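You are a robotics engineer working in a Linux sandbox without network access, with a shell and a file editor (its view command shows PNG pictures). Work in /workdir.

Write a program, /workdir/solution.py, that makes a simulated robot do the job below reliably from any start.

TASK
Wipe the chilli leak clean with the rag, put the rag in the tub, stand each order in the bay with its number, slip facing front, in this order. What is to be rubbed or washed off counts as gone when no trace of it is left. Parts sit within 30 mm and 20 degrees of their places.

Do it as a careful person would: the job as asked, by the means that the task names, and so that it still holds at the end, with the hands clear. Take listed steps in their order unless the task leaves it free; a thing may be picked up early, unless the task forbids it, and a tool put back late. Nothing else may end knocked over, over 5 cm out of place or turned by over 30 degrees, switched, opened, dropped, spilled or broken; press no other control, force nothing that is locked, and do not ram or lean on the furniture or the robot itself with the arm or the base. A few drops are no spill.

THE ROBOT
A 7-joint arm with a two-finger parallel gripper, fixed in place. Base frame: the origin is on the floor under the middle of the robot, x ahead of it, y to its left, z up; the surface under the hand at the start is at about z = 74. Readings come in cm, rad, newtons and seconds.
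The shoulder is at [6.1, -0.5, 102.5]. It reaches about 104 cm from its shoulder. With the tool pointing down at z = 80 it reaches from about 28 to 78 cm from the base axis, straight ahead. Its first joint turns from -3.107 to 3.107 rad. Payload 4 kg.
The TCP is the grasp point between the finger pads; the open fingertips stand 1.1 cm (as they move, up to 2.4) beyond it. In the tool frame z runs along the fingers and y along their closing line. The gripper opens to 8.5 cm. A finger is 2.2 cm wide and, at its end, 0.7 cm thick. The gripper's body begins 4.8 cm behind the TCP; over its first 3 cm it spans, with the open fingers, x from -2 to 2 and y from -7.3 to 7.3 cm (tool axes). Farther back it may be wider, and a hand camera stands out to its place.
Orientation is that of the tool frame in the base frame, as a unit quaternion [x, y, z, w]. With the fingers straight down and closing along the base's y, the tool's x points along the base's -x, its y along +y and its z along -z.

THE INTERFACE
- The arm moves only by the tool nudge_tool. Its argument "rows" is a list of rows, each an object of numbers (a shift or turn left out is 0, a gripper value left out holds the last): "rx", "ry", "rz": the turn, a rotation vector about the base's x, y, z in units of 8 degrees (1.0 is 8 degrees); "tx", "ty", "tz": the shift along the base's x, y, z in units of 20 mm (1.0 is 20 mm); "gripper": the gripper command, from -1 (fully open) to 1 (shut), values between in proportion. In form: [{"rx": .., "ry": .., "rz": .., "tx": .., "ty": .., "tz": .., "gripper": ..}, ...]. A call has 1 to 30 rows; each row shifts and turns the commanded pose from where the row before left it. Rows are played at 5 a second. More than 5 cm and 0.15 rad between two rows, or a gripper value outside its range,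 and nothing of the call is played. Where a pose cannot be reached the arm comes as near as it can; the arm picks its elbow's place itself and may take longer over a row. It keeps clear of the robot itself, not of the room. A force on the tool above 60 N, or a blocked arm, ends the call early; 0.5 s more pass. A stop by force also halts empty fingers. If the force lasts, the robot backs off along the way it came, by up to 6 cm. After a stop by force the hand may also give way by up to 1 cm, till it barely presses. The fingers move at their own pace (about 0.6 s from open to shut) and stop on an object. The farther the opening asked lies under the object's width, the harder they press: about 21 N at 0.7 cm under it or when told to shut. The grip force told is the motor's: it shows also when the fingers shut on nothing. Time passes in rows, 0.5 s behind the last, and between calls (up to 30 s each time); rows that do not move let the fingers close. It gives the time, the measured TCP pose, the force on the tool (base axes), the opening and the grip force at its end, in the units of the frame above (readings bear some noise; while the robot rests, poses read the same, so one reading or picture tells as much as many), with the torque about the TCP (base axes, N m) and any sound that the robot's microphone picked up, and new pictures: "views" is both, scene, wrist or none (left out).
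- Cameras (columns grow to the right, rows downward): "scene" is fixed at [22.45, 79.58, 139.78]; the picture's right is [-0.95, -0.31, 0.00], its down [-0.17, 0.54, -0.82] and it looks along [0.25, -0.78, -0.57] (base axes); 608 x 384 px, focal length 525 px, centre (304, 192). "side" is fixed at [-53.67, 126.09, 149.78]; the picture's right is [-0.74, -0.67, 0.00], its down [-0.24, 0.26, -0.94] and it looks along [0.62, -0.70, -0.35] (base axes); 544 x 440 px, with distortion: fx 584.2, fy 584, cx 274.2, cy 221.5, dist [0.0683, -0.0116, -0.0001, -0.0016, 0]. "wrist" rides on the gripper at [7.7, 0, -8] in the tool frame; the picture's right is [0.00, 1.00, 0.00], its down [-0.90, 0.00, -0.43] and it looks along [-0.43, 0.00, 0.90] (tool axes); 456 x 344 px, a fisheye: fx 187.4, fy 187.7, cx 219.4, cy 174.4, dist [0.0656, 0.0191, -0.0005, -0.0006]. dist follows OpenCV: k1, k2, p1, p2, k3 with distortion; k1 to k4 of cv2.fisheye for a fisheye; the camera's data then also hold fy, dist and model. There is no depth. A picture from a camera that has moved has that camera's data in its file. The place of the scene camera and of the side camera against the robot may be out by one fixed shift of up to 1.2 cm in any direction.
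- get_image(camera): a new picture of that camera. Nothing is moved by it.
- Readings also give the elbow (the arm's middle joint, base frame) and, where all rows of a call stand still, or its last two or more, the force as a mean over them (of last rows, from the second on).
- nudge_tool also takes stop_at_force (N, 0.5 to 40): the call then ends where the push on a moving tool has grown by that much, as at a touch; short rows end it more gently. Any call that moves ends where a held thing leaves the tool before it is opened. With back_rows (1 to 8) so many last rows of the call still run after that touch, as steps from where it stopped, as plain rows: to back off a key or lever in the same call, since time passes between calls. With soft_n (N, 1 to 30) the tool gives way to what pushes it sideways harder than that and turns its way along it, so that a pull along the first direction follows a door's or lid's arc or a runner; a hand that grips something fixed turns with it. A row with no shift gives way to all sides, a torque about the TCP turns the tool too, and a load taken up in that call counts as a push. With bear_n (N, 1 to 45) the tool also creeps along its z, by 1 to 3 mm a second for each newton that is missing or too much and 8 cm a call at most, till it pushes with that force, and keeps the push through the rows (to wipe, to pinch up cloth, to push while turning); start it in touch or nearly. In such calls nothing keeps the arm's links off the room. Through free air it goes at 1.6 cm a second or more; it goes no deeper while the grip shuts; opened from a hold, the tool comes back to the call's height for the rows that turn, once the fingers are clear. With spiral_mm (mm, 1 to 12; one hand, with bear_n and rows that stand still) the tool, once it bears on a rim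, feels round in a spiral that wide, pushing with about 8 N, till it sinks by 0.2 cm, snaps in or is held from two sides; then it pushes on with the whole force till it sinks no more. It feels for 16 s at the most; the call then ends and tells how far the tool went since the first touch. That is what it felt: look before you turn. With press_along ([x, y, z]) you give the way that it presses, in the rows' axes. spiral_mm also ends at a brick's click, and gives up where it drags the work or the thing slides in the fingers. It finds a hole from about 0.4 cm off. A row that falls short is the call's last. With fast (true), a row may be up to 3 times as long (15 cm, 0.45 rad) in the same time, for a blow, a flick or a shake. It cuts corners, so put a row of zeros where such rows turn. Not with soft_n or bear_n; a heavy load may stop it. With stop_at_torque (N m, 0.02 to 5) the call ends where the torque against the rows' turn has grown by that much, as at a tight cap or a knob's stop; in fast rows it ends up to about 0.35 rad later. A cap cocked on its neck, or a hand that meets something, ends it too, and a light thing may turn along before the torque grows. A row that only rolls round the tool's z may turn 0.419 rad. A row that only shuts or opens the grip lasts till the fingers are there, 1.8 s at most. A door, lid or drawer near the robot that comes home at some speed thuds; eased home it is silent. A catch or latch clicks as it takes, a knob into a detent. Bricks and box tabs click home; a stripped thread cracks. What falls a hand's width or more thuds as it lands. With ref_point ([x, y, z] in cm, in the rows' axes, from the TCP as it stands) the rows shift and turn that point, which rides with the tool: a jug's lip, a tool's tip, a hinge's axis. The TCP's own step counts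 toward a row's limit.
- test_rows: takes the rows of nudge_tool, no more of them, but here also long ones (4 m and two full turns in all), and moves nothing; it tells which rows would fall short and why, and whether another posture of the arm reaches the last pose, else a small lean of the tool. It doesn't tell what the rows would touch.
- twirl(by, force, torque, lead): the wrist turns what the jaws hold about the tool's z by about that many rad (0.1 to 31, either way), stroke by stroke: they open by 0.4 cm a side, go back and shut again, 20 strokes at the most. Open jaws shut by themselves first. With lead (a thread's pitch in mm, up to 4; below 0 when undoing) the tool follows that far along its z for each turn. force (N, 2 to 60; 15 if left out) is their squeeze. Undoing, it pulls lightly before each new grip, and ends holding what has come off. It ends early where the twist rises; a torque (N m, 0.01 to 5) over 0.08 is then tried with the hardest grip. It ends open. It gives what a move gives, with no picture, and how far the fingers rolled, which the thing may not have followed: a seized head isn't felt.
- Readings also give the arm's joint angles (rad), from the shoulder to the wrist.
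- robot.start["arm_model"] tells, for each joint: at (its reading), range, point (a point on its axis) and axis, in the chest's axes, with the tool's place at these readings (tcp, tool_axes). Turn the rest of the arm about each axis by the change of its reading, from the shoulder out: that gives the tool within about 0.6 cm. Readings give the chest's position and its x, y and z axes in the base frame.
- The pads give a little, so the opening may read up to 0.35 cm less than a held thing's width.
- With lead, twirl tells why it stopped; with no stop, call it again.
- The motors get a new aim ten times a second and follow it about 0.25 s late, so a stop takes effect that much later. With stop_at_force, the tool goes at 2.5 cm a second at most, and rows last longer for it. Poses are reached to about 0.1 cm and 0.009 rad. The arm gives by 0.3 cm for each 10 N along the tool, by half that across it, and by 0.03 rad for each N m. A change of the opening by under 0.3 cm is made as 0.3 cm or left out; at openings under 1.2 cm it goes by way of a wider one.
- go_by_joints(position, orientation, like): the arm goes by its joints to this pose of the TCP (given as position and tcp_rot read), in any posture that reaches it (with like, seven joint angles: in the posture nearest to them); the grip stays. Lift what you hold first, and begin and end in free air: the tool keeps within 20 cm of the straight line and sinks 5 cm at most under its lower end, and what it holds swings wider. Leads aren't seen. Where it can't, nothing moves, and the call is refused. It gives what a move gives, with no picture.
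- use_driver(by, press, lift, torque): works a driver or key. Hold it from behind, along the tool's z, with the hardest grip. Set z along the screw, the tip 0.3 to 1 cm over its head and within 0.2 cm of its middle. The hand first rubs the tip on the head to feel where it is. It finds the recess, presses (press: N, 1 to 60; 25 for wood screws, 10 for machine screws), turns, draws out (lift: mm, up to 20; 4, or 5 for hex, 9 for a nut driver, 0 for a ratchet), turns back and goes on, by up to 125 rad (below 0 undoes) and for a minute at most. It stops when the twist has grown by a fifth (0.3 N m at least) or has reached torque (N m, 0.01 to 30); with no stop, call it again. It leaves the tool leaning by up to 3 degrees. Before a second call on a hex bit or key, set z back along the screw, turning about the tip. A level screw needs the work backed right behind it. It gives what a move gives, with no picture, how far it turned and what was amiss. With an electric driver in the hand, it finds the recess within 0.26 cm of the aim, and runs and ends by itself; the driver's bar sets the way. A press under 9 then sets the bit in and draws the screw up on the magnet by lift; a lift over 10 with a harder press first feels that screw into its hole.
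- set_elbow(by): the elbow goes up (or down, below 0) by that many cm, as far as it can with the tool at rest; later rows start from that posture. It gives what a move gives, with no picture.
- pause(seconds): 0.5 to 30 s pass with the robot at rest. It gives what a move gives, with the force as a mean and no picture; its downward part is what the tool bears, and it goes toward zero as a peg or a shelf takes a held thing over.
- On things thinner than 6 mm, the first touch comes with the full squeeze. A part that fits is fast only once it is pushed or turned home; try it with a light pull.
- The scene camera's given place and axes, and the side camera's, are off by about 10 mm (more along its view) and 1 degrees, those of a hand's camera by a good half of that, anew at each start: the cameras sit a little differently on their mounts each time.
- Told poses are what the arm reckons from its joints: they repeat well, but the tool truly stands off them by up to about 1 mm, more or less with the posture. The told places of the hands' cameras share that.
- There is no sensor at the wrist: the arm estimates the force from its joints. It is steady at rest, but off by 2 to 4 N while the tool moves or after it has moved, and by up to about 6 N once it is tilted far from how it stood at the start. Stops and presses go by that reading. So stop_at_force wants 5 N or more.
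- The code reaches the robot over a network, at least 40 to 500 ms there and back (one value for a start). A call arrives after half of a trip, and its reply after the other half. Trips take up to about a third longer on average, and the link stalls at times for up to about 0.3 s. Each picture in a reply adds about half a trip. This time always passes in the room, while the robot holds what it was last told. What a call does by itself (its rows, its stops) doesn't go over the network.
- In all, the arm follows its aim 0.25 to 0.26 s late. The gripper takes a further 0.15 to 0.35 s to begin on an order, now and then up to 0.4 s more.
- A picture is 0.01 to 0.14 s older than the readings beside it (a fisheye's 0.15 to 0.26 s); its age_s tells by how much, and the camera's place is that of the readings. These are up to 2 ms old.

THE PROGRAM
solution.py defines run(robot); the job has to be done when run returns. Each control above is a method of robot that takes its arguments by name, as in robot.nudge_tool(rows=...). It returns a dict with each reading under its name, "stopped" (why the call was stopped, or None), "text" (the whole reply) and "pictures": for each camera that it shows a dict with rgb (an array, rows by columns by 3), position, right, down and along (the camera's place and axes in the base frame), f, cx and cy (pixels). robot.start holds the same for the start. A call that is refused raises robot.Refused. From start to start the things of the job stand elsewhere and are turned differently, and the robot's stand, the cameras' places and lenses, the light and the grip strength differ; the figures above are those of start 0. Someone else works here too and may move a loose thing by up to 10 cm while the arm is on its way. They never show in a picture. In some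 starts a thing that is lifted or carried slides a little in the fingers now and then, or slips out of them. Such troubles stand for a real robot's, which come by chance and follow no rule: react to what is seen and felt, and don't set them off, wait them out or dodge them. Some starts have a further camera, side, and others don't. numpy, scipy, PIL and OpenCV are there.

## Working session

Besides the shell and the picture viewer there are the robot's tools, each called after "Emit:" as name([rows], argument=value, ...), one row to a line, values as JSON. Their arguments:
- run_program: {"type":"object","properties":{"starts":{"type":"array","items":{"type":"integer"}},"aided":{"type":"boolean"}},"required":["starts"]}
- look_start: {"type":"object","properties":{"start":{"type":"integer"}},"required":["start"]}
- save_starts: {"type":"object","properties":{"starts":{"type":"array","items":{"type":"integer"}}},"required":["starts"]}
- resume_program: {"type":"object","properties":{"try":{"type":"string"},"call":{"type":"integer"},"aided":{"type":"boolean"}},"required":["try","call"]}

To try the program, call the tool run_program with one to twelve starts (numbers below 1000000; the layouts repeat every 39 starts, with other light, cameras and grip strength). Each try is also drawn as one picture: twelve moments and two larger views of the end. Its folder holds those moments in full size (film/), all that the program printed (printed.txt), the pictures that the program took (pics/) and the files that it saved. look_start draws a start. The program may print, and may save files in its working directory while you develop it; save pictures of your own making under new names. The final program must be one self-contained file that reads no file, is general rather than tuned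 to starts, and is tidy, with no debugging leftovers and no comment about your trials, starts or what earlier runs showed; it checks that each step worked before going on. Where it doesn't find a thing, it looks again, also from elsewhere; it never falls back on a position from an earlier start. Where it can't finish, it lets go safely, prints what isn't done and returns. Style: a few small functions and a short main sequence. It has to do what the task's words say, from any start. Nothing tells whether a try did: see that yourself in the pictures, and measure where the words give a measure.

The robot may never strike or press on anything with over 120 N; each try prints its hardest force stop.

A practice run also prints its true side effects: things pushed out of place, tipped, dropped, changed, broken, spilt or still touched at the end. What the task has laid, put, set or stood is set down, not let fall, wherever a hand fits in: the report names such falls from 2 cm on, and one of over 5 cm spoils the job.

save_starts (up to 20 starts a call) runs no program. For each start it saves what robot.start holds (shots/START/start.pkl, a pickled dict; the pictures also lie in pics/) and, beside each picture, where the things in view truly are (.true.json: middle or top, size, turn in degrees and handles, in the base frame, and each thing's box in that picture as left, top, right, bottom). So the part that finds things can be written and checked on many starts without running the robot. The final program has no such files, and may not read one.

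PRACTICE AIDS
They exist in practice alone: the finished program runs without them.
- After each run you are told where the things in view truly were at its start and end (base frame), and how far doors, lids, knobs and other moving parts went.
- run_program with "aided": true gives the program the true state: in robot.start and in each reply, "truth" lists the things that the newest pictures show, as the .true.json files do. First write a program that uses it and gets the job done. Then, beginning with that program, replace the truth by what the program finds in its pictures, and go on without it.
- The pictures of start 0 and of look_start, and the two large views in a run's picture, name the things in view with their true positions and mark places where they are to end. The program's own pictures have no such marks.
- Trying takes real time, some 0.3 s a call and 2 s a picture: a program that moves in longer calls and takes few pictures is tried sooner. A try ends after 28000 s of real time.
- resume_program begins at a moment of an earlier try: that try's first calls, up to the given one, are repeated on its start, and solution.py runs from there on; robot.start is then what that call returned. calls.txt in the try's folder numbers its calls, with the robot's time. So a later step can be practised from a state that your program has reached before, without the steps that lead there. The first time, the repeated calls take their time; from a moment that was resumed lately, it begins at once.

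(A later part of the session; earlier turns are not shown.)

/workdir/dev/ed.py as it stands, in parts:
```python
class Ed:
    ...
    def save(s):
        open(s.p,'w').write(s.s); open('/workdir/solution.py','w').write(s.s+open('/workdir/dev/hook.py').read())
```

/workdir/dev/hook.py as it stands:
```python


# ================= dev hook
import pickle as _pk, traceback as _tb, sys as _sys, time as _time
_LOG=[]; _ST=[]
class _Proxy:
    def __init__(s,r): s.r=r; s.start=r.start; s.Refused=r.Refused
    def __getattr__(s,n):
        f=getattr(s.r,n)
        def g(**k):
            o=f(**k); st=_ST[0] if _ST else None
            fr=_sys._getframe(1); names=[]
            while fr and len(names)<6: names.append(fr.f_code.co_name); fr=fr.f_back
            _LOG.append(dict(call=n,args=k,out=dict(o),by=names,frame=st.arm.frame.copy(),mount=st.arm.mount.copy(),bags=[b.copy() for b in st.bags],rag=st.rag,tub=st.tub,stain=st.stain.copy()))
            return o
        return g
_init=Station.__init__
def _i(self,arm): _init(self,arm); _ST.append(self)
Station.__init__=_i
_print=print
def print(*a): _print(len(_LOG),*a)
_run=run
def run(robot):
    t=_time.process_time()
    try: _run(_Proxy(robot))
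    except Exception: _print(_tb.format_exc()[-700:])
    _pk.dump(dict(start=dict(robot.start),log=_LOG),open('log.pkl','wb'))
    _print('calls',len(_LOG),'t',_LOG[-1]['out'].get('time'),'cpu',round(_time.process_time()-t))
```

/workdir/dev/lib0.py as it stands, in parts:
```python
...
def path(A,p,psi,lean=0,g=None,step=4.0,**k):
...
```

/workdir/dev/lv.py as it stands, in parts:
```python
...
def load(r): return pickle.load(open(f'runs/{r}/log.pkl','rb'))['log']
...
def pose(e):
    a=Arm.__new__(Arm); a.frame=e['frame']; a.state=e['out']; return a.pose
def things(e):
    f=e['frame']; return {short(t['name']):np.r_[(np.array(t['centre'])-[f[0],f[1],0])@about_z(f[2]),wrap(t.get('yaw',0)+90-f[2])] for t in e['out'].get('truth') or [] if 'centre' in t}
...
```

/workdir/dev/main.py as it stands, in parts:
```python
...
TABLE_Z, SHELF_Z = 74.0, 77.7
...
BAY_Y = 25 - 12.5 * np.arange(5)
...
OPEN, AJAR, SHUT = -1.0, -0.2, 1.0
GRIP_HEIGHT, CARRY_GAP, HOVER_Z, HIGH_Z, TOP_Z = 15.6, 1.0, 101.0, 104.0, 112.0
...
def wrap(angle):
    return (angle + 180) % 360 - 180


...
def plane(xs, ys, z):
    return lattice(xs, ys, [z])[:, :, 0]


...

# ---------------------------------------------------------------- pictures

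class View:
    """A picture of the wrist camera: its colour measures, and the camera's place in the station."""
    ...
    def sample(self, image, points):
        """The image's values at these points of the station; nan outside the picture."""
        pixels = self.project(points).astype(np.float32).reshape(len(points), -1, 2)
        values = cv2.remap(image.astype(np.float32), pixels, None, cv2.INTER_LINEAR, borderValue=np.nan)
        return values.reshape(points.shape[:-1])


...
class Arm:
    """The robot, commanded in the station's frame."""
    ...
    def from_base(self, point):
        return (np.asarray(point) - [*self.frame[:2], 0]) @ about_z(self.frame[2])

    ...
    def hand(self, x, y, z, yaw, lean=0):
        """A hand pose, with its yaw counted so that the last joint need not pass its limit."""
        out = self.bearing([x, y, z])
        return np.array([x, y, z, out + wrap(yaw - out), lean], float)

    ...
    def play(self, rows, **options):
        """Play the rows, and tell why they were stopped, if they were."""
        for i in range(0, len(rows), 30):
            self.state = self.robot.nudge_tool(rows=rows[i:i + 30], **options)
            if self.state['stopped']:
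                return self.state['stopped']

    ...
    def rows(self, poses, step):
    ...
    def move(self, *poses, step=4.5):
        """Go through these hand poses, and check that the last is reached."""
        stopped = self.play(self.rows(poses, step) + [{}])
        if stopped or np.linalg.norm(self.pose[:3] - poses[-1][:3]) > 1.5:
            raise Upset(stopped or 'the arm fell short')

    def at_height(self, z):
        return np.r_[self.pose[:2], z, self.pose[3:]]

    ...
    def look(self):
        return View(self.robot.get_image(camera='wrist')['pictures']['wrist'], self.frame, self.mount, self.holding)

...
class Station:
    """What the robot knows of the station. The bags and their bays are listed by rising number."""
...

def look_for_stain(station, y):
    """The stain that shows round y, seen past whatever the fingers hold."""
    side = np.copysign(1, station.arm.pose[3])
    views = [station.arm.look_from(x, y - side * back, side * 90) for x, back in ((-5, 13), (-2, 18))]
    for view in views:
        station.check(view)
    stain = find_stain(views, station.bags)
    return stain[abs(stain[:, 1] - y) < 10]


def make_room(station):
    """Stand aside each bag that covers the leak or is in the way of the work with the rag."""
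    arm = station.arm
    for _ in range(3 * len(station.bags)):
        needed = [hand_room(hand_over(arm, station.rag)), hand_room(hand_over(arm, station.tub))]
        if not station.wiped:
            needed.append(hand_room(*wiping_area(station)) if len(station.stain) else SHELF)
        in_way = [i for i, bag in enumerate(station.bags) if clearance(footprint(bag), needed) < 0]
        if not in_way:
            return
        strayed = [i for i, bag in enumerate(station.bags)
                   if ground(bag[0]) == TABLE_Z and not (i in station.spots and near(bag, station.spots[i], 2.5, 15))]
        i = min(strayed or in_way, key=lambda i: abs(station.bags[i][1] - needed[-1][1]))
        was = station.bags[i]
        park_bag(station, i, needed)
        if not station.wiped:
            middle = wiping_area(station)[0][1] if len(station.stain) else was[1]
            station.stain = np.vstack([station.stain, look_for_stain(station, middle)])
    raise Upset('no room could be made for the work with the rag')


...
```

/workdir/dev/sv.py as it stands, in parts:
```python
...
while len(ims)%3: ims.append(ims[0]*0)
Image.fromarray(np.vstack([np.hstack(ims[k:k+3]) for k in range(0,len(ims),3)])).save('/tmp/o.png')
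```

Emit:
run_program(starts=[1,2,3,4,5,6,7,8,9,11], aided=true)

```text
start 1: the program ran to its end; ended at 340 s after 168 calls; force stops 0; side effects: none; picture: runs/011_start1/film.png
truly, at the start (base frame, cm): rag middle [52.0, 17.1, 75.2], its own corners [[47.5, 23.6, 74.3], [47.0, 22.4, 74.9], [44.8, 21.9, 74.3], [46.2, 23.1, 75.8]], 31% lying open; chilli leak middle [69.4, -3.8, 77.8], turned -90.0 degrees; tub top [51.8, -26.5, 74.4], turned -90.0 degrees; order eleven bag middle [69.8, -16.2, 86.8], turned 14.0 degrees; order twelve bag middle [67.4, -28.1, 86.8], turned 170.0 degrees; order thirteen bag middle [71.2, 18.9, 86.8], turned -84.0 degrees; order fourteen bag middle [71.1, -6.7, 86.8], turned 162.0 degrees; order fifteen bag middle [71.3, 3.8, 86.8], turned -89.0 degrees; cleaner bottle middle [38.5, 53.0, 81.0], turned 0.0 degrees
truly, at the end (base frame, cm): rag middle [52.2, -27.6, 77.2], its own corners [[52.1, -34.4, 74.8], [53.3, -33.5, 75.1], [55.9, -32.8, 74.7], [55.4, -33.7, 76.3]], 18% lying open; chilli leak middle [69.4, -3.8, 77.8], turned -90.0 degrees; tub top [51.8, -26.5, 74.4], turned -90.0 degrees; order eleven bag middle [71.3, 20.5, 86.8], turned -90.0 degrees; order twelve bag middle [71.3, 7.3, 86.8], turned -90.0 degrees; order thirteen bag middle [71.3, -5.1, 86.8], turned -90.0 degrees; order fourteen bag middle [71.3, -17.6, 86.8], turned -90.0 degrees; order fifteen bag middle [71.2, -30.2, 86.8], turned -90.0 degrees
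calls 168 t None cpu 8

start 2: the program ran to its end; ended at 382 s after 172 calls; force stops 0; side effects: none; picture: runs/011_start2/film.png
truly, at the start (base frame, cm): rag middle [42.0, 17.1, 75.2], its own corners [[37.5, 23.6, 74.3], [37.0, 22.5, 74.9], [34.8, 22.0, 74.3], [36.2, 23.1, 75.8]], 31% lying open; chilli leak middle [59.4, -3.8, 77.8], turned -90.0 degrees; tub top [41.8, -26.5, 74.4], turned -90.0 degrees; order eleven bag middle [61.2, -11.8, 86.8], turned -169.0 degrees; order twelve bag middle [58.4, -30.7, 86.8], turned -1.0 degrees; order thirteen bag middle [61.0, 20.0, 86.8], turned -87.0 degrees; order fourteen bag middle [59.4, -2.2, 86.8], turned -2.0 degrees; order fifteen bag middle [60.2, 8.6, 86.8], turned -86.0 degrees; tub middle [41.8, -26.5, 75.8], turned -90.0 degrees
truly, at the end (base frame, cm): rag middle [42.9, -29.8, 76.9], its own corners [[43.4, -35.1, 74.9], [43.8, -33.9, 74.7], [47.1, -33.8, 74.7], [43.5, -35.6, 74.7]], 23% lying open; chilli leak middle [59.4, -3.8, 77.8], turned -90.0 degrees; tub top [41.8, -26.5, 74.4], turned -90.0 degrees; order eleven bag middle [61.4, 18.8, 86.8], turned -90.0 degrees; order twelve bag middle [61.3, 7.7, 86.8], turned -90.0 degrees; order thirteen bag middle [61.2, -5.0, 86.8], turned -90.0 degrees; order fourteen bag middle [61.4, -17.2, 86.8], turned -90.0 degrees; order fifteen bag middle [61.3, -30.1, 86.8], turned -90.0 degrees
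calls 172 t None cpu 8

start 3: the program ran to its end; ended at 380 s after 173 calls; force stops 0; side effects: none; picture: runs/011_start3/film.png
truly, at the start (base frame, cm): rag middle [52.0, 22.1, 75.2], its own corners [[47.5, 28.6, 74.3], [47.0, 27.5, 74.9], [44.8, 27.0, 74.3], [46.2, 28.1, 75.8]], 31% lying open; chilli leak middle [69.4, 1.2, 77.8], turned -90.0 degrees; tub top [51.8, -21.5, 74.4], turned -90.0 degrees; order eleven bag middle [68.9, -13.2, 86.8], turned 154.0 degrees; order twelve bag middle [71.0, -25.0, 86.8], turned -95.0 degrees; order thirteen bag middle [71.0, 25.9, 86.8], turned 101.0 degrees; order fourteen bag middle [70.2, -1.1, 86.8], turned 58.0 degrees; order fifteen bag middle [71.0, 12.5, 86.8], turned -85.0 degrees
truly, at the end (base frame, cm): rag middle [54.2, -23.3, 76.5], its own corners [[51.2, -29.3, 74.8], [52.2, -28.3, 74.7], [55.8, -27.9, 74.7], [57.8, -28.3, 74.7]], 22% lying open; chilli leak middle [69.4, 1.2, 77.8], turned -90.0 degrees; tub top [51.8, -21.5, 74.4], turned -90.0 degrees; order eleven bag middle [71.3, 25.1, 86.8], turned -90.0 degrees; order twelve bag middle [71.2, 12.7, 86.8], turned -90.0 degrees; order thirteen bag middle [71.5, 0.3, 86.8], turned -90.0 degrees; order fourteen bag middle [71.3, -12.3, 86.8], turned -90.0 degrees; order fifteen bag middle [71.5, -25.0, 86.8], turned -90.0 degrees
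calls 173 t None cpu 8

start 4: the program ran to its end; ended at 396 s after 200 calls; force stops 0; side effects: none; picture: runs/011_start4/film.png
truly, at the start (base frame, cm): rag middle [47.0, 37.1, 75.2], its own corners [[42.5, 43.6, 74.3], [42.0, 42.5, 74.9], [39.8, 42.0, 74.3], [41.2, 43.1, 75.8]], 31% lying open; chilli leak middle [64.4, 16.2, 77.8], turned -90.0 degrees; tub top [46.8, -6.5, 74.4], turned -90.0 degrees; order eleven bag middle [65.9, 1.0, 86.8], turned -90.0 degrees; order twelve bag middle [65.9, -11.9, 86.8], turned 142.0 degrees; order thirteen bag middle [64.8, 39.0, 86.8], turned -91.0 degrees; order fourteen bag middle [66.7, 14.8, 86.8], turned -99.0 degrees; order fifteen bag middle [65.6, 26.6, 86.8], turned -83.0 degrees; tub middle [46.8, -6.5, 75.8], turned -90.0 degrees
truly, at the end (base frame, cm): rag middle [49.0, -8.2, 76.6], its own corners [[47.6, -14.4, 74.7], [48.5, -13.9, 74.7], [51.4, -12.9, 74.7], [50.8, -13.6, 74.9]], 20% lying open; chilli leak middle [64.4, 16.2, 77.8], turned -90.0 degrees; tub top [46.8, -6.5, 74.4], turned -90.0 degrees; order eleven bag middle [67.2, 39.9, 86.8], turned -92.0 degrees; order twelve bag middle [66.3, 27.3, 86.8], turned -90.0 degrees; order thirteen bag middle [66.2, 15.0, 86.8], turned -90.0 degrees; order fourteen bag middle [66.2, 2.4, 86.8], turned -90.0 degrees; order fifteen bag middle [66.2, -10.1, 86.8], turned -90.0 degrees; tub middle [46.8, -6.5, 75.8], turned -90.0 degrees
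120 Looking again: order 13 has shifted
calls 200 t None cpu 11

start 5: the program ran to its end; ended at 338 s after 169 calls; force stops 0; side effects: none; picture: runs/011_start5/film.png
truly, at the start (base frame, cm): rag middle [37.0, 27.1, 75.2], its own corners [[32.5, 33.6, 74.3], [32.0, 32.5, 74.9], [29.8, 32.0, 74.3], [31.2, 33.1, 75.8]], 31% lying open; chilli leak middle [54.4, 6.2, 77.8], turned -90.0 degrees; tub top [36.8, -16.5, 74.4], turned -90.0 degrees; order eleven bag middle [56.9, -8.9, 86.8], turned -89.0 degrees; order twelve bag middle [54.6, -21.8, 86.8], turned 38.0 degrees; order thirteen bag middle [56.5, 28.8, 86.8], turned -78.0 degrees; order fourteen bag middle [55.1, 4.0, 86.8], turned -83.0 degrees; order fifteen bag middle [55.4, 16.8, 86.8], turned -81.0 degrees; tub middle [36.8, -16.5, 75.8], turned -90.0 degrees
truly, at the end (base frame, cm): rag middle [40.0, -18.6, 76.6], its own corners [[37.1, -24.2, 74.7], [39.2, -23.1, 74.6], [42.0, -22.5, 74.7], [40.5, -23.4, 74.7]], 20% lying open; chilli leak middle [54.4, 6.2, 77.8], turned -90.0 degrees; tub top [36.8, -16.5, 74.4], turned -90.0 degrees; order eleven bag middle [56.0, 29.9, 86.8], turned -90.0 degrees; order twelve bag middle [56.2, 18.2, 86.8], turned -90.0 degrees; order thirteen bag middle [56.1, 5.0, 86.8], turned -90.0 degrees; order fourteen bag middle [55.8, -7.8, 86.8], turned -90.0 degrees; order fifteen bag middle [56.2, -20.2, 86.8], turned -90.0 degrees
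calls 169 t None cpu 8

start 6: the program ran to its end; ended at 328 s after 168 calls; force stops 0; side effects: none; picture: runs/011_start6/film.png
truly, at the start (base frame, cm): rag middle [42.0, 22.1, 75.2], its own corners [[37.5, 28.6, 74.3], [37.0, 27.5, 74.9], [34.8, 27.0, 74.3], [36.2, 28.1, 75.8]], 31% lying open; chilli leak middle [59.4, 1.2, 77.8], turned -90.0 degrees; tub top [41.8, -21.5, 74.4], turned -90.0 degrees; order eleven bag middle [60.0, -12.7, 86.8], turned -90.0 degrees; order twelve bag middle [60.2, -25.1, 86.8], turned -95.0 degrees; order thirteen bag middle [61.0, 25.0, 86.8], turned -87.0 degrees; order fourteen bag middle [60.4, -0.5, 86.8], turned -98.0 degrees; order fifteen bag middle [59.1, 13.1, 86.8], turned 166.0 degrees; tub middle [41.8, -21.5, 75.8], turned -90.0 degrees
truly, at the end (base frame, cm): rag middle [42.9, -24.4, 76.9], its own corners [[43.8, -29.2, 74.7], [44.5, -29.7, 74.9], [47.1, -29.1, 74.7], [45.0, -31.7, 75.4]], 20% lying open; chilli leak middle [59.4, 1.2, 77.8], turned -90.0 degrees; tub top [41.8, -21.5, 74.4], turned -90.0 degrees; order eleven bag middle [61.2, 25.3, 86.8], turned -90.0 degrees; order twelve bag middle [61.4, 12.8, 86.8], turned -90.0 degrees; order thirteen bag middle [61.2, 0.1, 86.8], turned -90.0 degrees; order fourteen bag middle [61.3, -12.2, 86.8], turned -90.0 degrees; order fifteen bag middle [61.3, -25.2, 86.8], turned -90.0 degrees
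calls 168 t None cpu 8

start 7: the program ran to its end; ended at 327 s after 168 calls; force stops 0; side effects: none; picture: runs/011_start7/film.png
truly, at the start (base frame, cm): rag middle [42.0, 27.1, 75.2], its own corners [[37.5, 33.6, 74.3], [37.0, 32.4, 74.9], [34.8, 31.9, 74.3], [36.2, 33.1, 75.8]], 31% lying open; chilli leak middle [59.4, 6.2, 77.8], turned -90.0 degrees; tub top [41.8, -16.5, 74.4], turned -90.0 degrees; order eleven bag middle [60.0, -9.0, 86.8], turned 9.0 degrees; order twelve bag middle [58.4, -22.6, 86.8], turned -86.0 degrees; order thirteen bag middle [57.7, 29.4, 86.8], turned -9.0 degrees; order fourteen bag middle [61.6, 6.4, 86.8], turned -91.0 degrees; order fifteen bag middle [60.2, 18.9, 86.8], turned -86.0 degrees; tub middle [41.8, -16.5, 75.8], turned -90.0 degrees
truly, at the end (base frame, cm): rag middle [42.1, -17.9, 77.0], its own corners [[42.6, -23.6, 74.7], [45.1, -23.1, 75.4], [46.9, -22.5, 74.7], [46.9, -23.7, 77.0]], 21% lying open; chilli leak middle [59.4, 6.2, 77.8], turned -90.0 degrees; tub top [41.8, -16.5, 74.4], turned -90.0 degrees; order eleven bag middle [61.1, 29.9, 86.8], turned -90.0 degrees; order twelve bag middle [61.3, 17.7, 86.8], turned -90.0 degrees; order thirteen bag middle [61.3, 4.9, 86.8], turned -90.0 degrees; order fourteen bag middle [61.3, -7.5, 86.8], turned -91.0 degrees; order fifteen bag middle [61.1, -20.2, 86.8], turned -91.0 degrees; tub middle [41.8, -16.5, 75.8], turned -90.0 degrees
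calls 168 t None cpu 8

start 8: the program ran to its end; ended at 337 s after 171 calls; force stops 0; side effects: none; picture: runs/011_start8/film.png
truly, at the start (base frame, cm): rag middle [52.0, 22.1, 75.2], its own corners [[47.5, 28.6, 74.3], [47.0, 27.5, 74.9], [44.8, 27.0, 74.3], [46.2, 28.1, 75.8]], 31% lying open; chilli leak middle [69.4, 1.2, 77.8], turned -90.0 degrees; tub top [51.8, -21.5, 74.4], turned -90.0 degrees; order eleven bag middle [70.8, -12.4, 86.8], turned -87.0 degrees; order twelve bag middle [69.6, -24.2, 86.8], turned 42.0 degrees; order thirteen bag middle [70.4, 29.4, 86.8], turned -77.0 degrees; order fourteen bag middle [69.8, 3.2, 86.8], turned -36.0 degrees; order fifteen bag middle [70.0, 15.3, 86.8], turned -103.0 degrees
truly, at the end (base frame, cm): rag middle [55.0, -23.6, 76.6], its own corners [[52.7, -29.0, 74.7], [55.1, -28.2, 75.1], [54.8, -27.8, 74.7], [59.0, -29.4, 74.7]], 21% lying open; chilli leak middle [69.4, 1.2, 77.8], turned -90.0 degrees; tub top [51.8, -21.5, 74.4], turned -90.0 degrees; order eleven bag middle [71.3, 25.0, 86.8], turned -90.0 degrees; order twelve bag middle [71.1, 13.0, 86.8], turned -90.0 degrees; order thirteen bag middle [71.4, -0.1, 86.8], turned -90.0 degrees; order fourteen bag middle [71.3, -12.3, 86.8], turned -90.0 degrees; order fifteen bag middle [71.2, -25.3, 86.8], turned -90.0 degrees
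calls 171 t None cpu 8

start 9: the program ran to its end; ended at 387 s after 171 calls; force stops 0; side effects: none; picture: runs/011_start9/film.png
truly, at the start (base frame, cm): rag middle [42.0, 37.1, 75.2], its own corners [[37.5, 43.6, 74.3], [37.0, 42.5, 74.9], [34.8, 42.0, 74.3], [36.2, 43.1, 75.8]], 31% lying open; chilli leak middle [59.4, 16.2, 77.8], turned -90.0 degrees; tub top [41.8, -6.5, 74.4], turned -90.0 degrees; order eleven bag middle [59.5, 0.4, 86.8], turned 0.0 degrees; order twelve bag middle [58.8, -11.4, 86.8], turned -169.0 degrees; order thirteen bag middle [57.3, 38.0, 86.8], turned 15.0 degrees; order fourteen bag middle [60.8, 12.3, 86.8], turned -85.0 degrees; order fifteen bag middle [61.9, 26.9, 86.8], turned 87.0 degrees; tub middle [41.8, -6.5, 75.8], turned -90.0 degrees
truly, at the end (base frame, cm): rag middle [42.1, -8.0, 77.1], its own corners [[43.6, -14.4, 74.8], [44.0, -13.8, 75.3], [45.9, -13.3, 74.7], [44.8, -14.4, 76.6]], 18% lying open; chilli leak middle [59.4, 16.2, 77.8], turned -90.0 degrees; tub top [41.8, -6.5, 74.4], turned -90.0 degrees; order eleven bag middle [61.2, 40.1, 86.8], turned -90.0 degrees; order twelve bag middle [61.1, 27.1, 86.8], turned -90.0 degrees; order thirteen bag middle [61.1, 15.0, 86.8], turned -90.0 degrees; order fourteen bag middle [61.1, 2.6, 86.8], turned -90.0 degrees; order fifteen bag middle [61.2, -9.4, 86.8], turned -91.0 degrees; tub middle [41.8, -6.5, 75.8], turned -90.0 degrees
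calls 171 t None cpu 9

start 11: the program ran to its end; ended at 378 s after 168 calls; force stops 0; side effects: none; picture: runs/011_start11/film.png
truly, at the start (base frame, cm): rag middle [48.8, -3.5, 75.2], its own corners [[50.2, 4.3, 74.3], [49.1, 3.8, 74.9], [47.2, 5.1, 74.3], [49.0, 4.9, 75.8]], 31% lying open; chilli leak middle [46.4, -30.5, 77.8], turned -135.0 degrees; tub top [17.9, -34.2, 74.4], turned -135.0 degrees; order eleven bag middle [38.4, -41.8, 86.8], turned -136.0 degrees; order twelve bag middle [29.6, -50.0, 86.8], turned -142.0 degrees; order thirteen bag middle [64.5, -11.3, 86.8], turned -34.0 degrees; order fourteen bag middle [47.4, -33.5, 86.8], turned -139.0 degrees; order fifteen bag middle [55.8, -24.0, 86.8], turned -125.0 degrees; tub middle [17.9, -34.2, 75.8], turned -135.0 degrees
truly, at the end (base frame, cm): rag middle [18.3, -36.7, 76.8], its own corners [[14.4, -41.4, 74.7], [15.6, -41.5, 74.7], [16.6, -42.0, 74.7], [16.8, -44.5, 75.5]], 21% lying open; chilli leak middle [46.4, -30.5, 77.8], turned -135.0 degrees; tub top [17.9, -34.2, 74.4], turned -135.0 degrees; order eleven bag middle [64.6, -14.9, 86.8], turned -135.0 degrees; order twelve bag middle [55.9, -24.0, 86.8], turned -135.0 degrees; order thirteen bag middle [46.9, -32.7, 86.8], turned -135.0 degrees; order fourteen bag middle [38.1, -41.4, 86.8], turned -135.0 degrees; order fifteen bag middle [29.2, -50.5, 86.8], turned -135.0 degrees
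calls 168 t None cpu 8
```

```bash
cd /workdir; cat > dev/ev.py <<'E'
# events in aided runs: ev.py 011
import sys,glob; sys.path.insert(0,'dev')
from lv import *
for d in sorted(glob.glob(f'runs/{sys.argv[1]}*'),key=lambda d:int(d.split('start')[1])):
    run=d[5:]; L=load(run); last={}; ev=[]; rubs=0
    for i,e in enumerate(L):
        if i<18: continue
        T=things(e); o=e['out']; by=e['by']
        if 'position' in o: hp=pose(e); w=o['grip_width']
        else: continue
        if by[:3]==['feel','lower','rub'] or by[:4]==['play','feel','lower','rub']: rubs+=1
        for n,v in T.items():
            if n in last and n not in('leak',):
                dd=np.linalg.norm(v[:3]-last[n][:3]); da=abs(wrap(v[3]-last[n][3])) if n!='rag' else 0
                held=np.hypot(*(v[:2]-hp[:2]))<(6 if n!='rag' else 9) and (hp[2]<100 or n=='rag')
                if (dd>.5 or da>4) and not held: ev.append(f'{i}:{n}~{v-last[n]}')
            if n in('11','12','13','14','15') and 'carry_bag' in by and 'lower' in by and np.hypot(*(v[:2]-hp[:2]))<9:
                off=np.r_[v[:2]-hp[:2],hp[2]-v[2]-6.5]
                if (np.hypot(*off[:2])>.8 or abs(off[2])>.4) and np.hypot(*off[:2])<7: ev.append(f'{i}:{n} in hand{off} w{w}')
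            last[n]=v
        if o.get('stopped') and 'force on the tool chan' not in o['stopped']: ev.append(f"{i}:{o['stopped'][8:60]}")
    print(run,'rubs',rubs,'rag',(last['rag']-last['tub'])[:2] if 'tub' in last else None,*ev)
E
python3 dev/ev.py 011; python3 dev/lv.py 011_start8 60 105 | sed -E 's/ q [-0-9. ]+ w / w /; s/in row.*chan.?//' | grep rag | cut -c1-130
```

```text
011_start1 rubs 2 rag [ 0.4 -1.1]
011_start2 rubs 2 rag [ 1.1 -3.3] 41:11 in hand[-0.1  0.  -0.7] w0.67 127:11 in hand[-0.  -1.  -0.1] w0.83 137:rag~[ 1.9 -0.5  0.1  0. ] 148:rag~[-1.  -1.3 -0.1  0. ]
011_start3 rubs 2 rag [ 2.4 -1.8] 140:rag~[ 2.  -0.4 -0.5  0. ] 151:rag~[-0.  -0.6 -0.1  0. ]
011_start4 rubs 2 rag [ 2.2 -1.7] 167:rag~[ 1.8 -0.3 -0.3  0. ] 178:rag~[-0.1 -0.5 -0.1  0. ]
011_start5 rubs 2 rag [ 3.2 -2.1] 136:rag~[ 2.6 -0.3 -0.2  0. ] 147:rag~[ 0.  -1.1 -0.2  0. ]
011_start6 rubs 2 rag [ 1.1 -2.9] 135:rag~[ 0.6 -0.   0.   0. ] 146:rag~[-0.1 -1.6 -0.2  0. ]
011_start7 rubs 2 rag [ 0.3 -1.4]
011_start8 rubs 2 rag [ 3.2 -2.1] 138:rag~[ 2.5 -0.3 -0.2  0. ] 149:rag~[-0.3 -1.  -0.2  0. ]
011_start9 rubs 2 rag [ 0.3 -1.5]
011_start11 rubs 2 rag [ 2.1 -1.5] 135:rag~[ 1.6  0.  -0.3  0. ] 136:14 in hand[-0.   0.3  0.4] w0.96
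66 grip<take_rag<wipe_leak 2 [ -2.  -17.9 104.   90.   -0.6] w 8.53 F [0 0 2]  
67 move<travel<take_rag<wipe_leak 13 [-18.7  21.5 104.   89.9  -0.2] w 8.53 F [ 1 -1  4]  
69 move<take_rag<wipe_leak 6 [-18.7  21.5  83.   89.9  -0.2] w 8.53 F [-2  0  4]  
70 feel<lower<take_rag<wipe_leak 18 [-18.7  21.5  76.6  90.1  -0.1] w 8.61 F [-1  0  7] 
71 take_rag<wipe_leak<<module> 14 [-18.5  21.6  78.   89.9  -0.1] w 1.95 F [ 1  0 12]   rag[-18.7  22.1  75.9  90.1]
72 move<take_rag<wipe_leak 8 [-18.7  21.5  83.5  90.   -0.2] w 1.79 F [ 0 -1  1]   rag[-19.   22.   81.   90.1]
73 move<take_rag<wipe_leak 8 [-18.8  21.5 104.   89.9  -0. ] w 1.79 F [-1  0  2]   rag[-19.   22.  101.5  90.1]
74 move<travel<rub<wipe_leak 29 [ -1.6   0.7 104.  -90.1  -0.2] w 1.69 F [-2 -1  2]   rag[ -1.4   0.2 101.1  90.1]
75 move<rub<wipe_leak 7 [ -1.6   0.8  86.7 -89.5   0. ] w 1.69 F [ 0 -1  4]   rag[-1.4  0.2 83.8 90.1]
76 feel<lower<rub<wipe_leak 14 [ -1.5   0.7  83.1 -90.1  -0.4] w 1.69 F [0 0 5]  rag[-1.3  0.2 80.4 90.1]
77 rub<wipe_leak<<module> 30 [ -1.1   1.7  82.2 -90.1  -0.2] w 1.69 F [-1  3  9]   rag[-1.   1.3 79.8 90.1]
78 rub<wipe_leak<<module> 22 [ -1.6   1.1  82.2 -90.1  -0.2] w 1.69 F [ 0  3 10]   rag[-1.4  0.7 79.7 90.1]
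79 move<rub<wipe_leak 6 [ -1.8   0.8  85.8 -90.    0.4] w 1.69 F [ 0 -2  1]   rag[-1.6  0.3 83.  90.1]
80 move<rub<wipe_leak 8 [ -1.7   0.8 104.  -89.7   0.2] w 1.69 F [-1 -1  5]   rag[ -1.6   0.3 101.2  90.1]
81 move<travel<look_from<look_for_sta 6 [ -5.   13.9 104.  -90.1   0.2] w 1.69 F [-1  1  2]   rag[ -4.9  13.3 101.3  90.1]
83 move<travel<look_from<look_for_sta 5 [ -2.   18.8 104.  -90.2  -1.1] w 1.64 F [ 0 -1  0]   rag[ -1.7  18.3 101.2  90.1]
85 move<travel<rub<wipe_leak 7 [ -1.8   0.7 104.1 -89.9   0. ] w 1.69 F [-1  0  3]   rag[ -1.6   0.2 101.3  90.1]
86 move<rub<wipe_leak 7 [ -1.7   0.9  86.7 -89.8   0. ] w 1.69 F [-2 -1  5]   rag[-1.5  0.3 83.9 90.1]
87 feel<lower<rub<wipe_leak 14 [ -1.7   0.7  82.5 -90.1  -0.2] w 1.51 F [-1  1  6]  rag[-1.5  0.2 79.9 90.1]
88 rub<wipe_leak<<module> 30 [ -1.2   1.9  82.1 -89.9  -0.2] w 1.51 F [1 4 9]   rag[-1.   1.4 79.7 90.1]
89 rub<wipe_leak<<module> 22 [ -1.6   1.1  82.  -89.9  -0.2] w 1.51 F [ 2  2 10]   rag[-1.4  0.7 79.7 90.1]
90 move<rub<wipe_leak 6 [ -1.7   0.9  85.7 -89.8   0.1] w 1.51 F [ 1 -2  2]   rag[-1.6  0.3 82.9 90.1]
91 move<rub<wipe_leak 8 [ -1.7   0.8 104.  -89.9   0.2] w 1.51 F [-1 -2  2]   rag[ -1.6   0.3 101.2  90.1]
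92 move<travel<lay_rag<stow_rag 10 [-19.3 -21.8 104.  -89.9   0.2] w 1.51 F [-1  1  2]   rag[-19.  -22.3 101.2  90.1]
93 move<lay_rag<stow_rag 8 [-19.2 -21.7  85.  -89.9   0. ] w 1.51 F [ 0 -1  2]   rag[-19.  -22.2  82.2  90.1]
94 feel<lower<lay_rag<stow_rag 17 [-19.2 -21.8  79.9 -89.9   0.2] w 1.51 F [-1  0  4]  rag[-19.  -22.3  77.2  90.1]
95 grip<lay_rag<stow_rag 2 [-19.2 -21.7  79.9 -89.8   0. ] w 8.53 F [ 1 -1  4]   rag[-18.4 -22.4  77.   90.1]
96 move<lay_rag<stow_rag 10 [-19.3 -21.7 104.  -89.8   0. ] w 8.53 F [0 0 2]  
```

```bash
cd /workdir; cat > dev/clean.py <<'E'
# rectified close-ups of the leak zone: before wiping, after each rub, and from the best later view
import sys,glob; sys.path.insert(0,'dev')
from lv import *
from PIL import Image
cells=plane(np.arange(6,-8,-.1),np.arange(9,-7,-.1),SHELF_Z); rows=[]
for d in sorted(glob.glob(f'runs/{sys.argv[1]}*'),key=lambda d:int(d.split('start')[1])):
    L=load(d[5:]); pics=[i for i,e in enumerate(L) if e['call']=='get_image']
    pre=[i for i in pics if 'make_room' in L[i]['by'] and 'look_for_stain' in L[i]['by']][-2:-1]
    post=[i for i in pics if 'wipe_leak' in L[i]['by'] and 'look_for_stain' in L[i]['by'] and 'make_room' not in L[i]['by']]
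    later=[i for i in pics if post and i>post[-1]][:2]
    t=[]
    for i in pre+post[:1]+post[-1:]+later[-1:]:
        e=L[i]; v=View(e['out']['pictures']['wrist'],e['frame'],e['mount'])
        im=np.nan_to_num(np.stack([v.sample(v.picture['rgb'][...,c],cells) for c in range(3)],-1)); im=(im*170/max(np.percentile(im,80),1)).clip(0,255).astype(np.uint8).copy()
        cv2.putText(im,d.split('start')[1]+':'+str(i),(2,12),0,.4,(255,255,0),1); t.append(im)
    while len(t)<4: t.append(np.zeros((140,160,3),np.uint8))
    rows.append(np.hstack(t))
if len(rows)%2: rows.append(rows[0]*0)
Image.fromarray(np.vstack([np.hstack(rows[k:k+2]) for k in range(0,len(rows),2)])).save('/tmp/o.png')
E
python3 dev/clean.py 011
```

```text
(no output)
```

View /tmp/o.png

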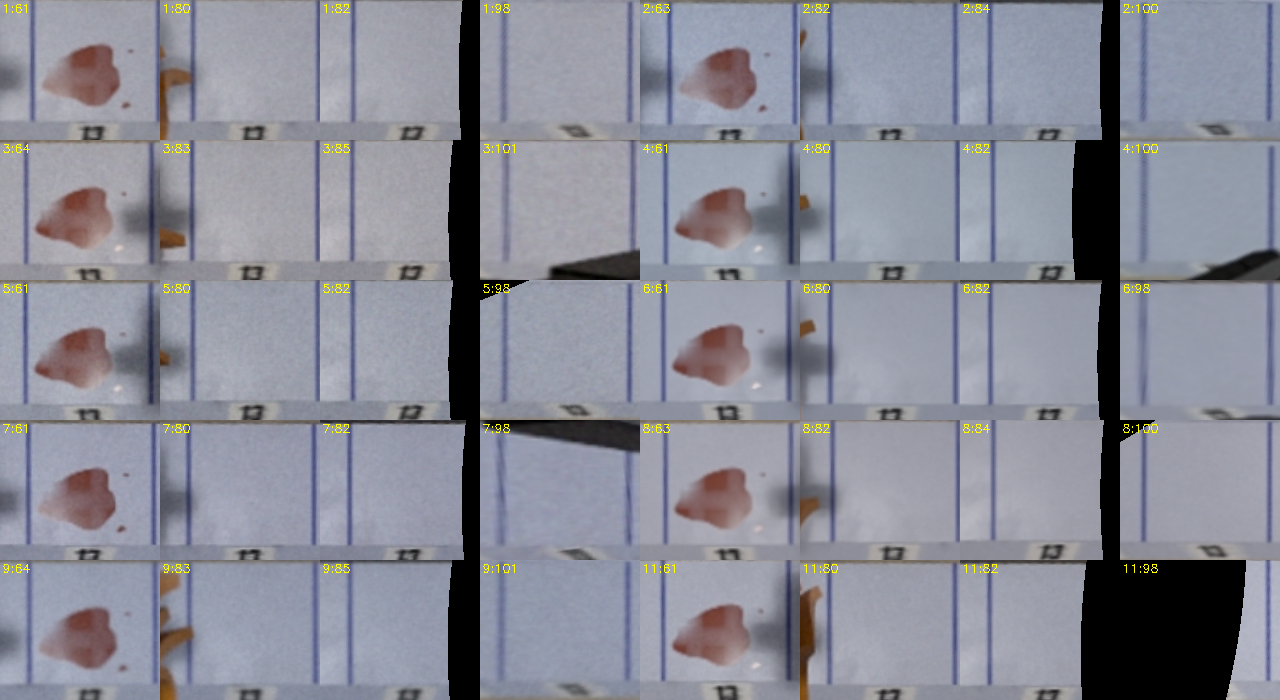

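```bash
cd /workdir; cat > dev/res.py <<'E'
# build a resume test: res.py RUN CALL body.py   (CALL = number of calls repeated)
import sys; sys.path.insert(0,'dev')
from lv import *
L=load(sys.argv[1]); e=L[int(sys.argv[2])-1]
pre=f'''

def run(robot):
    station = Station(Arm(robot)); arm = station.arm
    arm.frame, arm.mount = np.array({e['frame'].tolist()}), np.array({e['mount'].tolist()})
    station.bags = [np.array(b) for b in {[b.tolist() for b in e['bags']]}]; station.bays = BAY_Y
    station.rag, station.tub = {tuple(map(float,e['rag']))}, {tuple(map(float,e['tub']))}
    station.stain = np.array({np.round(e['stain'][::7],1).tolist()}).reshape(-1, 2)
'''
body=''.join('    '+l for l in open(sys.argv[3]))
open('solution.py','w').write(open('dev/main.py').read()+pre+body+open('dev/hook.py').read())
E
cat > /tmp/b.py <<'E'
arm.play([{'gripper': float(g)} for g in np.r_[[SHUT] * 3, np.linspace(SHUT, OPEN, 10), [OPEN] * 8]], bear_n=10)
arm.move(arm.at_height(HIGH_Z), step=3)
arm.look()
for k in range(3): robot.pause(seconds=15)
arm.look()
E
python3 dev/res.py 011_start8 95 /tmp/b.py; sed -n 94,97p runs/011_start8/calls.txt | cut -c1-150
```

```text
94 188.0 s nudge_tool
95 191.0 s nudge_tool
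96 192.8 s nudge_tool
97 195.4 s nudge_tool
```

Emit:
resume_program(try="011_start8", call=95, aided=true)

```text
start 8: the program ran to its end; ended at 247 s after 7 calls; force stops 0; side effects: none; picture: runs/012_start8/film.png
truly, at the start (base frame, cm): rag middle [52.0, 22.1, 75.2], its own corners [[47.5, 28.6, 74.3], [47.0, 27.5, 74.9], [44.8, 27.0, 74.3], [46.2, 28.1, 75.8]], 31% lying open; chilli leak middle [69.4, 1.2, 77.8], turned -90.0 degrees; tub top [51.8, -21.5, 74.4], turned -90.0 degrees; order eleven bag middle [70.8, -12.4, 86.8], turned -87.0 degrees; order twelve bag middle [69.6, -24.2, 86.8], turned 42.0 degrees; order thirteen bag middle [70.4, 29.4, 86.8], turned -77.0 degrees; order fourteen bag middle [69.8, 3.2, 86.8], turned -36.0 degrees; order fifteen bag middle [70.0, 15.3, 86.8], turned -103.0 degrees
truly, at the end (base frame, cm): rag middle [53.1, -22.3, 76.7], its own corners [[53.1, -29.0, 74.7], [54.2, -28.2, 74.7], [54.8, -27.9, 74.7], [57.4, -28.7, 75.7]], 21% lying open; chilli leak middle [69.4, 1.2, 77.8], turned -90.0 degrees; tub top [51.8, -21.5, 74.4], turned -90.0 degrees; order eleven bag middle [46.2, 8.0, 83.1], turned -91.0 degrees; order twelve bag middle [69.6, -24.2, 86.8], turned 42.0 degrees; order thirteen bag middle [70.4, 29.4, 86.8], turned -77.0 degrees; order fourteen bag middle [46.3, -3.3, 83.1], turned -90.0 degrees; order fifteen bag middle [54.3, -3.8, 83.1], turned -90.0 degrees; tub middle [51.8, -21.5, 75.8], turned -90.0 degrees
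calls 7 t None cpu 0
```

```bash
cd /workdir; python3 dev/lv.py 012_start8 0 10 | sed -E 's/ q [-0-9. ]+ w / w /' | cut -c1-140; python3 - <<'E'
import sys; sys.path.insert(0,'dev')
from lv import *
from PIL import Image
L=load('012_start8'); M=load('011_start8'); ims=[]
for e in (L[2],L[6],M[97],M[169],M[68],M[82]):
    if 'wrist' in e['out']['pictures']: ims.append(cv2.resize(e['out']['pictures']['wrist']['rgb'][20:260,100:340],None,fx=1.6,fy=1.6))
Image.fromarray(np.vstack([np.hstack(ims[:3]),np.hstack((ims[3:]+[ims[0]*0]*3)[:3])])).save('/tmp/o.png')
for i,e in enumerate(M):
    if i>93 and 'rag' in things(e) and i%6==0: print(i,e['out'].get('time'),things(e)['rag'][:3],end=' ')
E
```

```text
0 <module><_run_code<_run_module_as_ 21 [-19.2 -21.7  76.7 -89.9   0.3] w 8.53 F [0 0 4]  
1 move<<module><_run_code 11 [-19.2 -21.7 103.9 -90.    0. ] w 8.53 F [-1 -2  3]  
3 <module><_run_code<_run_module_as_ 0 [-19.2 -21.7 103.9 -90.    0. ] w 8.53 F [-2 -2  3]  
4 <module><_run_code<_run_module_as_ 0 [-19.2 -21.7 103.9 -90.    0. ] w 8.53 F [-2 -2  3]  
5 <module><_run_code<_run_module_as_ 0 [-19.2 -21.7 103.9 -90.    0. ] w 8.53 F [-2 -2  3]  
96 195.4 [-18.4 -22.4  77. ] 102 208.3 [-18.4 -22.4  77. ] 108 None [-18.4 -22.4  77. ] 114 235.4 [-18.4 -22.4  77. ] 120 None [-18.4 -22.4  77. ] 126 259.1 [-18.4 -22.4  77. ] 132 269.2 [-18.4 -22.4  77. ] 138 288.9 [-15.9 -22.7  76.8] 144 297.3 [-15.9 -22.7  76.8] 150 311.1 [-16.2 -23.7  76.6] 156 None [-16.2 -23.7  76.6] 162 None [-16.2 -23.7  76.6] 168 None [-16.2 -23.7  76.6] 
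```

View /tmp/o.png

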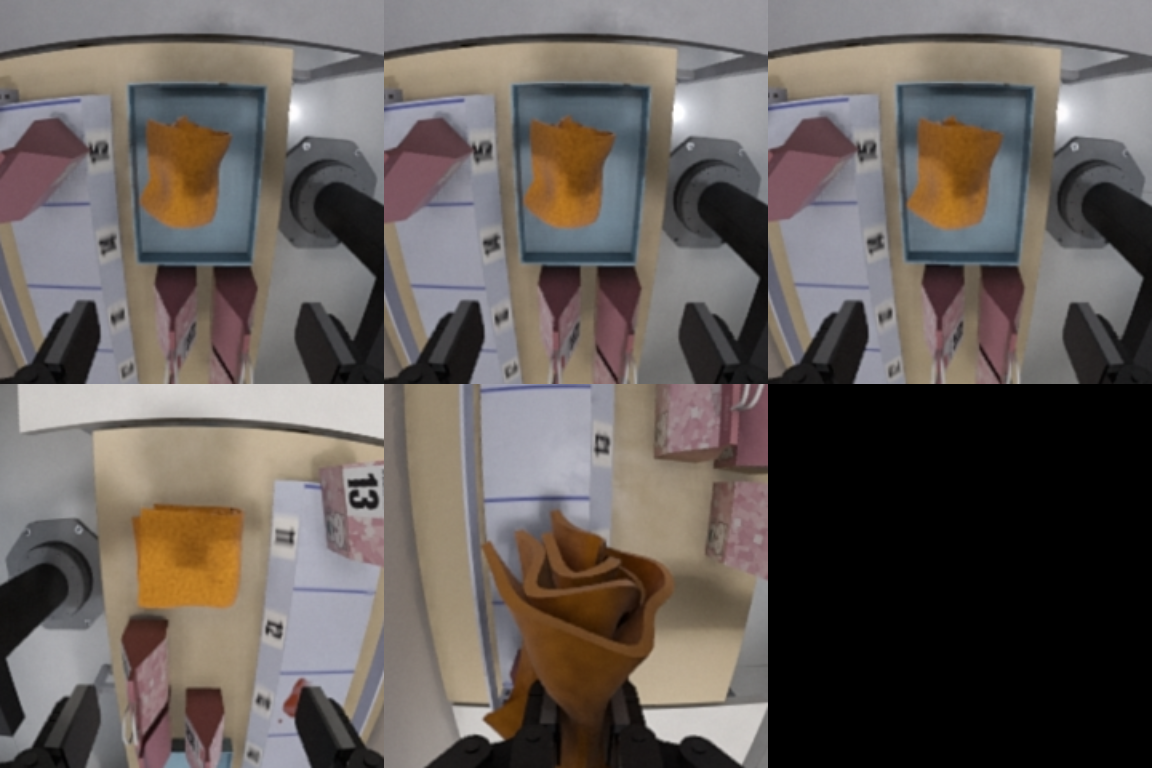

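```bash
cd /workdir; cat > /tmp/b.py <<'E'
def show(tag):
    o = robot.get_image(camera='wrist')
    print(tag, [(np.round(arm.from_base(t['centre'])-[-19.2,-21.5,0],1).tolist()) for t in o['truth'] if t['name']=='rag'], round(arm.pose[2],1))
arm.play([{'gripper': float(g)} for g in np.r_[[SHUT] * 3, np.linspace(SHUT, OPEN, 10), [OPEN] * 8]], bear_n=10)
show('open')
arm.move(arm.at_height(82), step=1); show('up')
for k in range(3):
    arm.play([{'tx': 0.1 * (-1) ** n} for n in range(30)]); show('wait')
arm.move(arm.hand(-19, -12, 98, -90)); show('side')
for k in range(2):
    arm.play([{'tx': 0.1 * (-1) ** n} for n in range(30)]); show('wait')
E
python3 dev/res.py 011_start8 95 /tmp/b.py
```

```text
(no output)
```

Emit:
resume_program(try="011_start8", call=95, aided=true)

```text
start 8: the program ran to its end; ended at 236 s after 16 calls; force stops 0; side effects: none; picture: runs/013_start8/film.png
truly, at the start (base frame, cm): rag middle [52.0, 22.1, 75.2], its own corners [[47.5, 28.6, 74.3], [47.0, 27.5, 74.9], [44.8, 27.0, 74.3], [46.2, 28.1, 75.8]], 31% lying open; chilli leak middle [69.4, 1.2, 77.8], turned -90.0 degrees; tub top [51.8, -21.5, 74.4], turned -90.0 degrees; order eleven bag middle [70.8, -12.4, 86.8], turned -87.0 degrees; order twelve bag middle [69.6, -24.2, 86.8], turned 42.0 degrees; order thirteen bag middle [70.4, 29.4, 86.8], turned -77.0 degrees; order fourteen bag middle [69.8, 3.2, 86.8], turned -36.0 degrees; order fifteen bag middle [70.0, 15.3, 86.8], turned -103.0 degrees
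truly, at the end (base frame, cm): rag middle [53.1, -22.3, 76.7], its own corners [[53.1, -29.0, 74.7], [54.2, -28.2, 74.7], [54.8, -27.9, 74.7], [57.4, -28.7, 75.6]], 22% lying open; tub top [51.8, -21.5, 74.4], turned -90.0 degrees; order eleven bag middle [46.2, 8.0, 83.1], turned -91.0 degrees; order twelve bag middle [69.6, -24.2, 86.8], turned 42.0 degrees; order thirteen bag middle [70.4, 29.4, 86.8], turned -77.0 degrees; order fourteen bag middle [46.3, -3.3, 83.1], turned -90.0 degrees; order fifteen bag middle [54.3, -3.8, 83.1], turned -90.0 degrees; tub middle [51.8, -21.5, 75.8], turned -90.0 degrees
2 open [[1.1, -0.9, 76.6]] 76.6
4 up [[1.1, -0.9, 76.7]] 81.9
6 wait [[1.1, -0.9, 76.7]] 81.9
8 wait [[1.1, -0.9, 76.7]] 81.9
10 wait [[1.1, -0.9, 76.7]] 81.9
12 side [[1.1, -0.9, 76.7]] 98.1
14 wait [[1.1, -0.9, 76.7]] 98.0
16 wait [[1.1, -0.9, 76.7]] 98.0
calls 16 t None cpu 0
```

```bash
cd /workdir; python3 dev/lv.py 011_start8 130 152 | sed -E 's/ q [-0-9. ]+ w / w /; s/in row.*chan.?//' | cut -c1-150; python3 - <<'E'
import sys; sys.path.insert(0,'dev')
from lv import *
L=load('011_start8')
for i in (138,149):
  if 'rows' in L[i]['args']:
    p=pose(L[i-1])[:3].copy(); P=[]
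    for r in L[i]['args']['rows']:
        p=p+2*np.array([r.get(k,0) for k in('tx','ty','tz')]); P.append('%.0f,%.0f,%.1f'%tuple(p))
    print(i,*P)
E
```

```text
130 move<carry_bag<sort_bags 5 [ -0.   23.7 101.   89.6  11. ] w 5.07 F [0 0 3]  
132 grip<carry_bag<sort_bags 2 [ -0.   23.7 101.   89.6  11. ] w 5.07 F [0 0 3]  
133 move<travel<carry_bag<sort_bags 29 [-24.9  -3.7 101.  -90.2   0.2] w 5.07 F [-1  2  2]  
135 feel<carry_bag<sort_bags 23 [-25.   -3.5  89.5 -90.1  -0.2] w 5.07 F [ 0 -1  4]  
136 grip<carry_bag<sort_bags 2 [-25.   -3.4  89.5 -90.1  -0.2] w 0.68 F [-1 -1  4]  
137 move<carry_bag<sort_bags 4 [-24.9  -3.5  92.1 -90.1   0.3] w 0.68 F [0 1 0]   14[-24.8  -3.5  85.7   0.1]
138 move<carry_bag<sort_bags 20 [  0.  -12.4  94.3 -89.8  -0.1] w 0.68 F [1 0 1]   rag[-15.9 -22.7  76.8  90.1] 14[  0.1 -12.4  87.8   0.1]
139 feel<lower<carry_bag<sort_bags 3 [  0.  -12.4  93.2 -89.8  -0.1] w 0.68 F [0 0 3]   14[  0.1 -12.4  86.8   0.1]
140 grip<carry_bag<sort_bags 2 [ -0.1 -12.5  93.2 -89.8  -0.3] w 5.07 F [-1  1  3]  
141 move<carry_bag<sort_bags 5 [  0.  -12.5 101.  -90.1   0.3] w 5.07 F [-1 -2  3]  
143 grip<carry_bag<sort_bags 2 [  0.1 -12.5 101.  -90.1   0.3] w 5.07 F [-1 -2  3]  
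144 move<travel<carry_bag<sort_bags 8 [-17.1  -1.5 101.  -90.   10.1] w 5.07 F [0 0 3]  
146 feel<carry_bag<sort_bags 24 [-17.1  -3.5  89.7 -89.9  10.1] w 5.07 F [2 0 3]  
147 grip<carry_bag<sort_bags 2 [-17.1  -3.4  89.7 -89.9  10.1] w 0.81 F [ 0 -1  4]  
148 move<carry_bag<sort_bags 4 [-17.   -3.5  92.1 -89.9  10.1] w 0.81 F [ 1 -1  0]   15[-16.9  -3.9  85.5   0.1]
149 move<carry_bag<sort_bags 16 [  0.  -25.   94.3 -90.   10. ] w 0.81 F [ 0 -2  0]   rag[-16.2 -23.7  76.6  90.1] 15[  0.1 -25.4  87.7   0.1]
150 feel<lower<carry_bag<sort_bags 3 [ -0.  -25.   93.4 -89.9  10.1] w 0.81 F [ 0 -3  1]   15[ -0.  -25.5  86.8   0.1]
151 grip<carry_bag<sort_bags 2 [  0.  -25.   93.5 -90.   10.1] w 5.12 F [ 0 -3  3]  
152 move<carry_bag<sort_bags 5 [  0.  -23.6 101.  -89.6  11.1] w 5.12 F [-1 -1  2]  
138 -25,-5,93.2 -25,-6,94.3 -25,-8,94.3 -25,-10,94.3 -25,-12,94.3 -25,-14,94.3 -23,-16,94.3 -21,-16,94.3 -19,-16,94.3 -17,-16,94.3 -15,-16,94.3 -13,-16,94.3 -11,-16,94.3 -9,-16,94.3 -7,-16,94.3 -5,-16,94.3 -3,-16,94.3 -2,-14,94.3 -0,-13,94.3 -0,-13,94.3
149 -17,-5,93.2 -16,-6,94.3 -16,-8,94.3 -16,-10,94.3 -16,-12,94.3 -16,-14,94.3 -15,-16,94.3 -13,-18,94.3 -11,-20,94.3 -9,-22,94.3 -7,-24,94.3 -5,-25,94.3 -3,-25,94.3 -2,-25,94.3 -0,-25,94.3 -0,-25,94.3
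```

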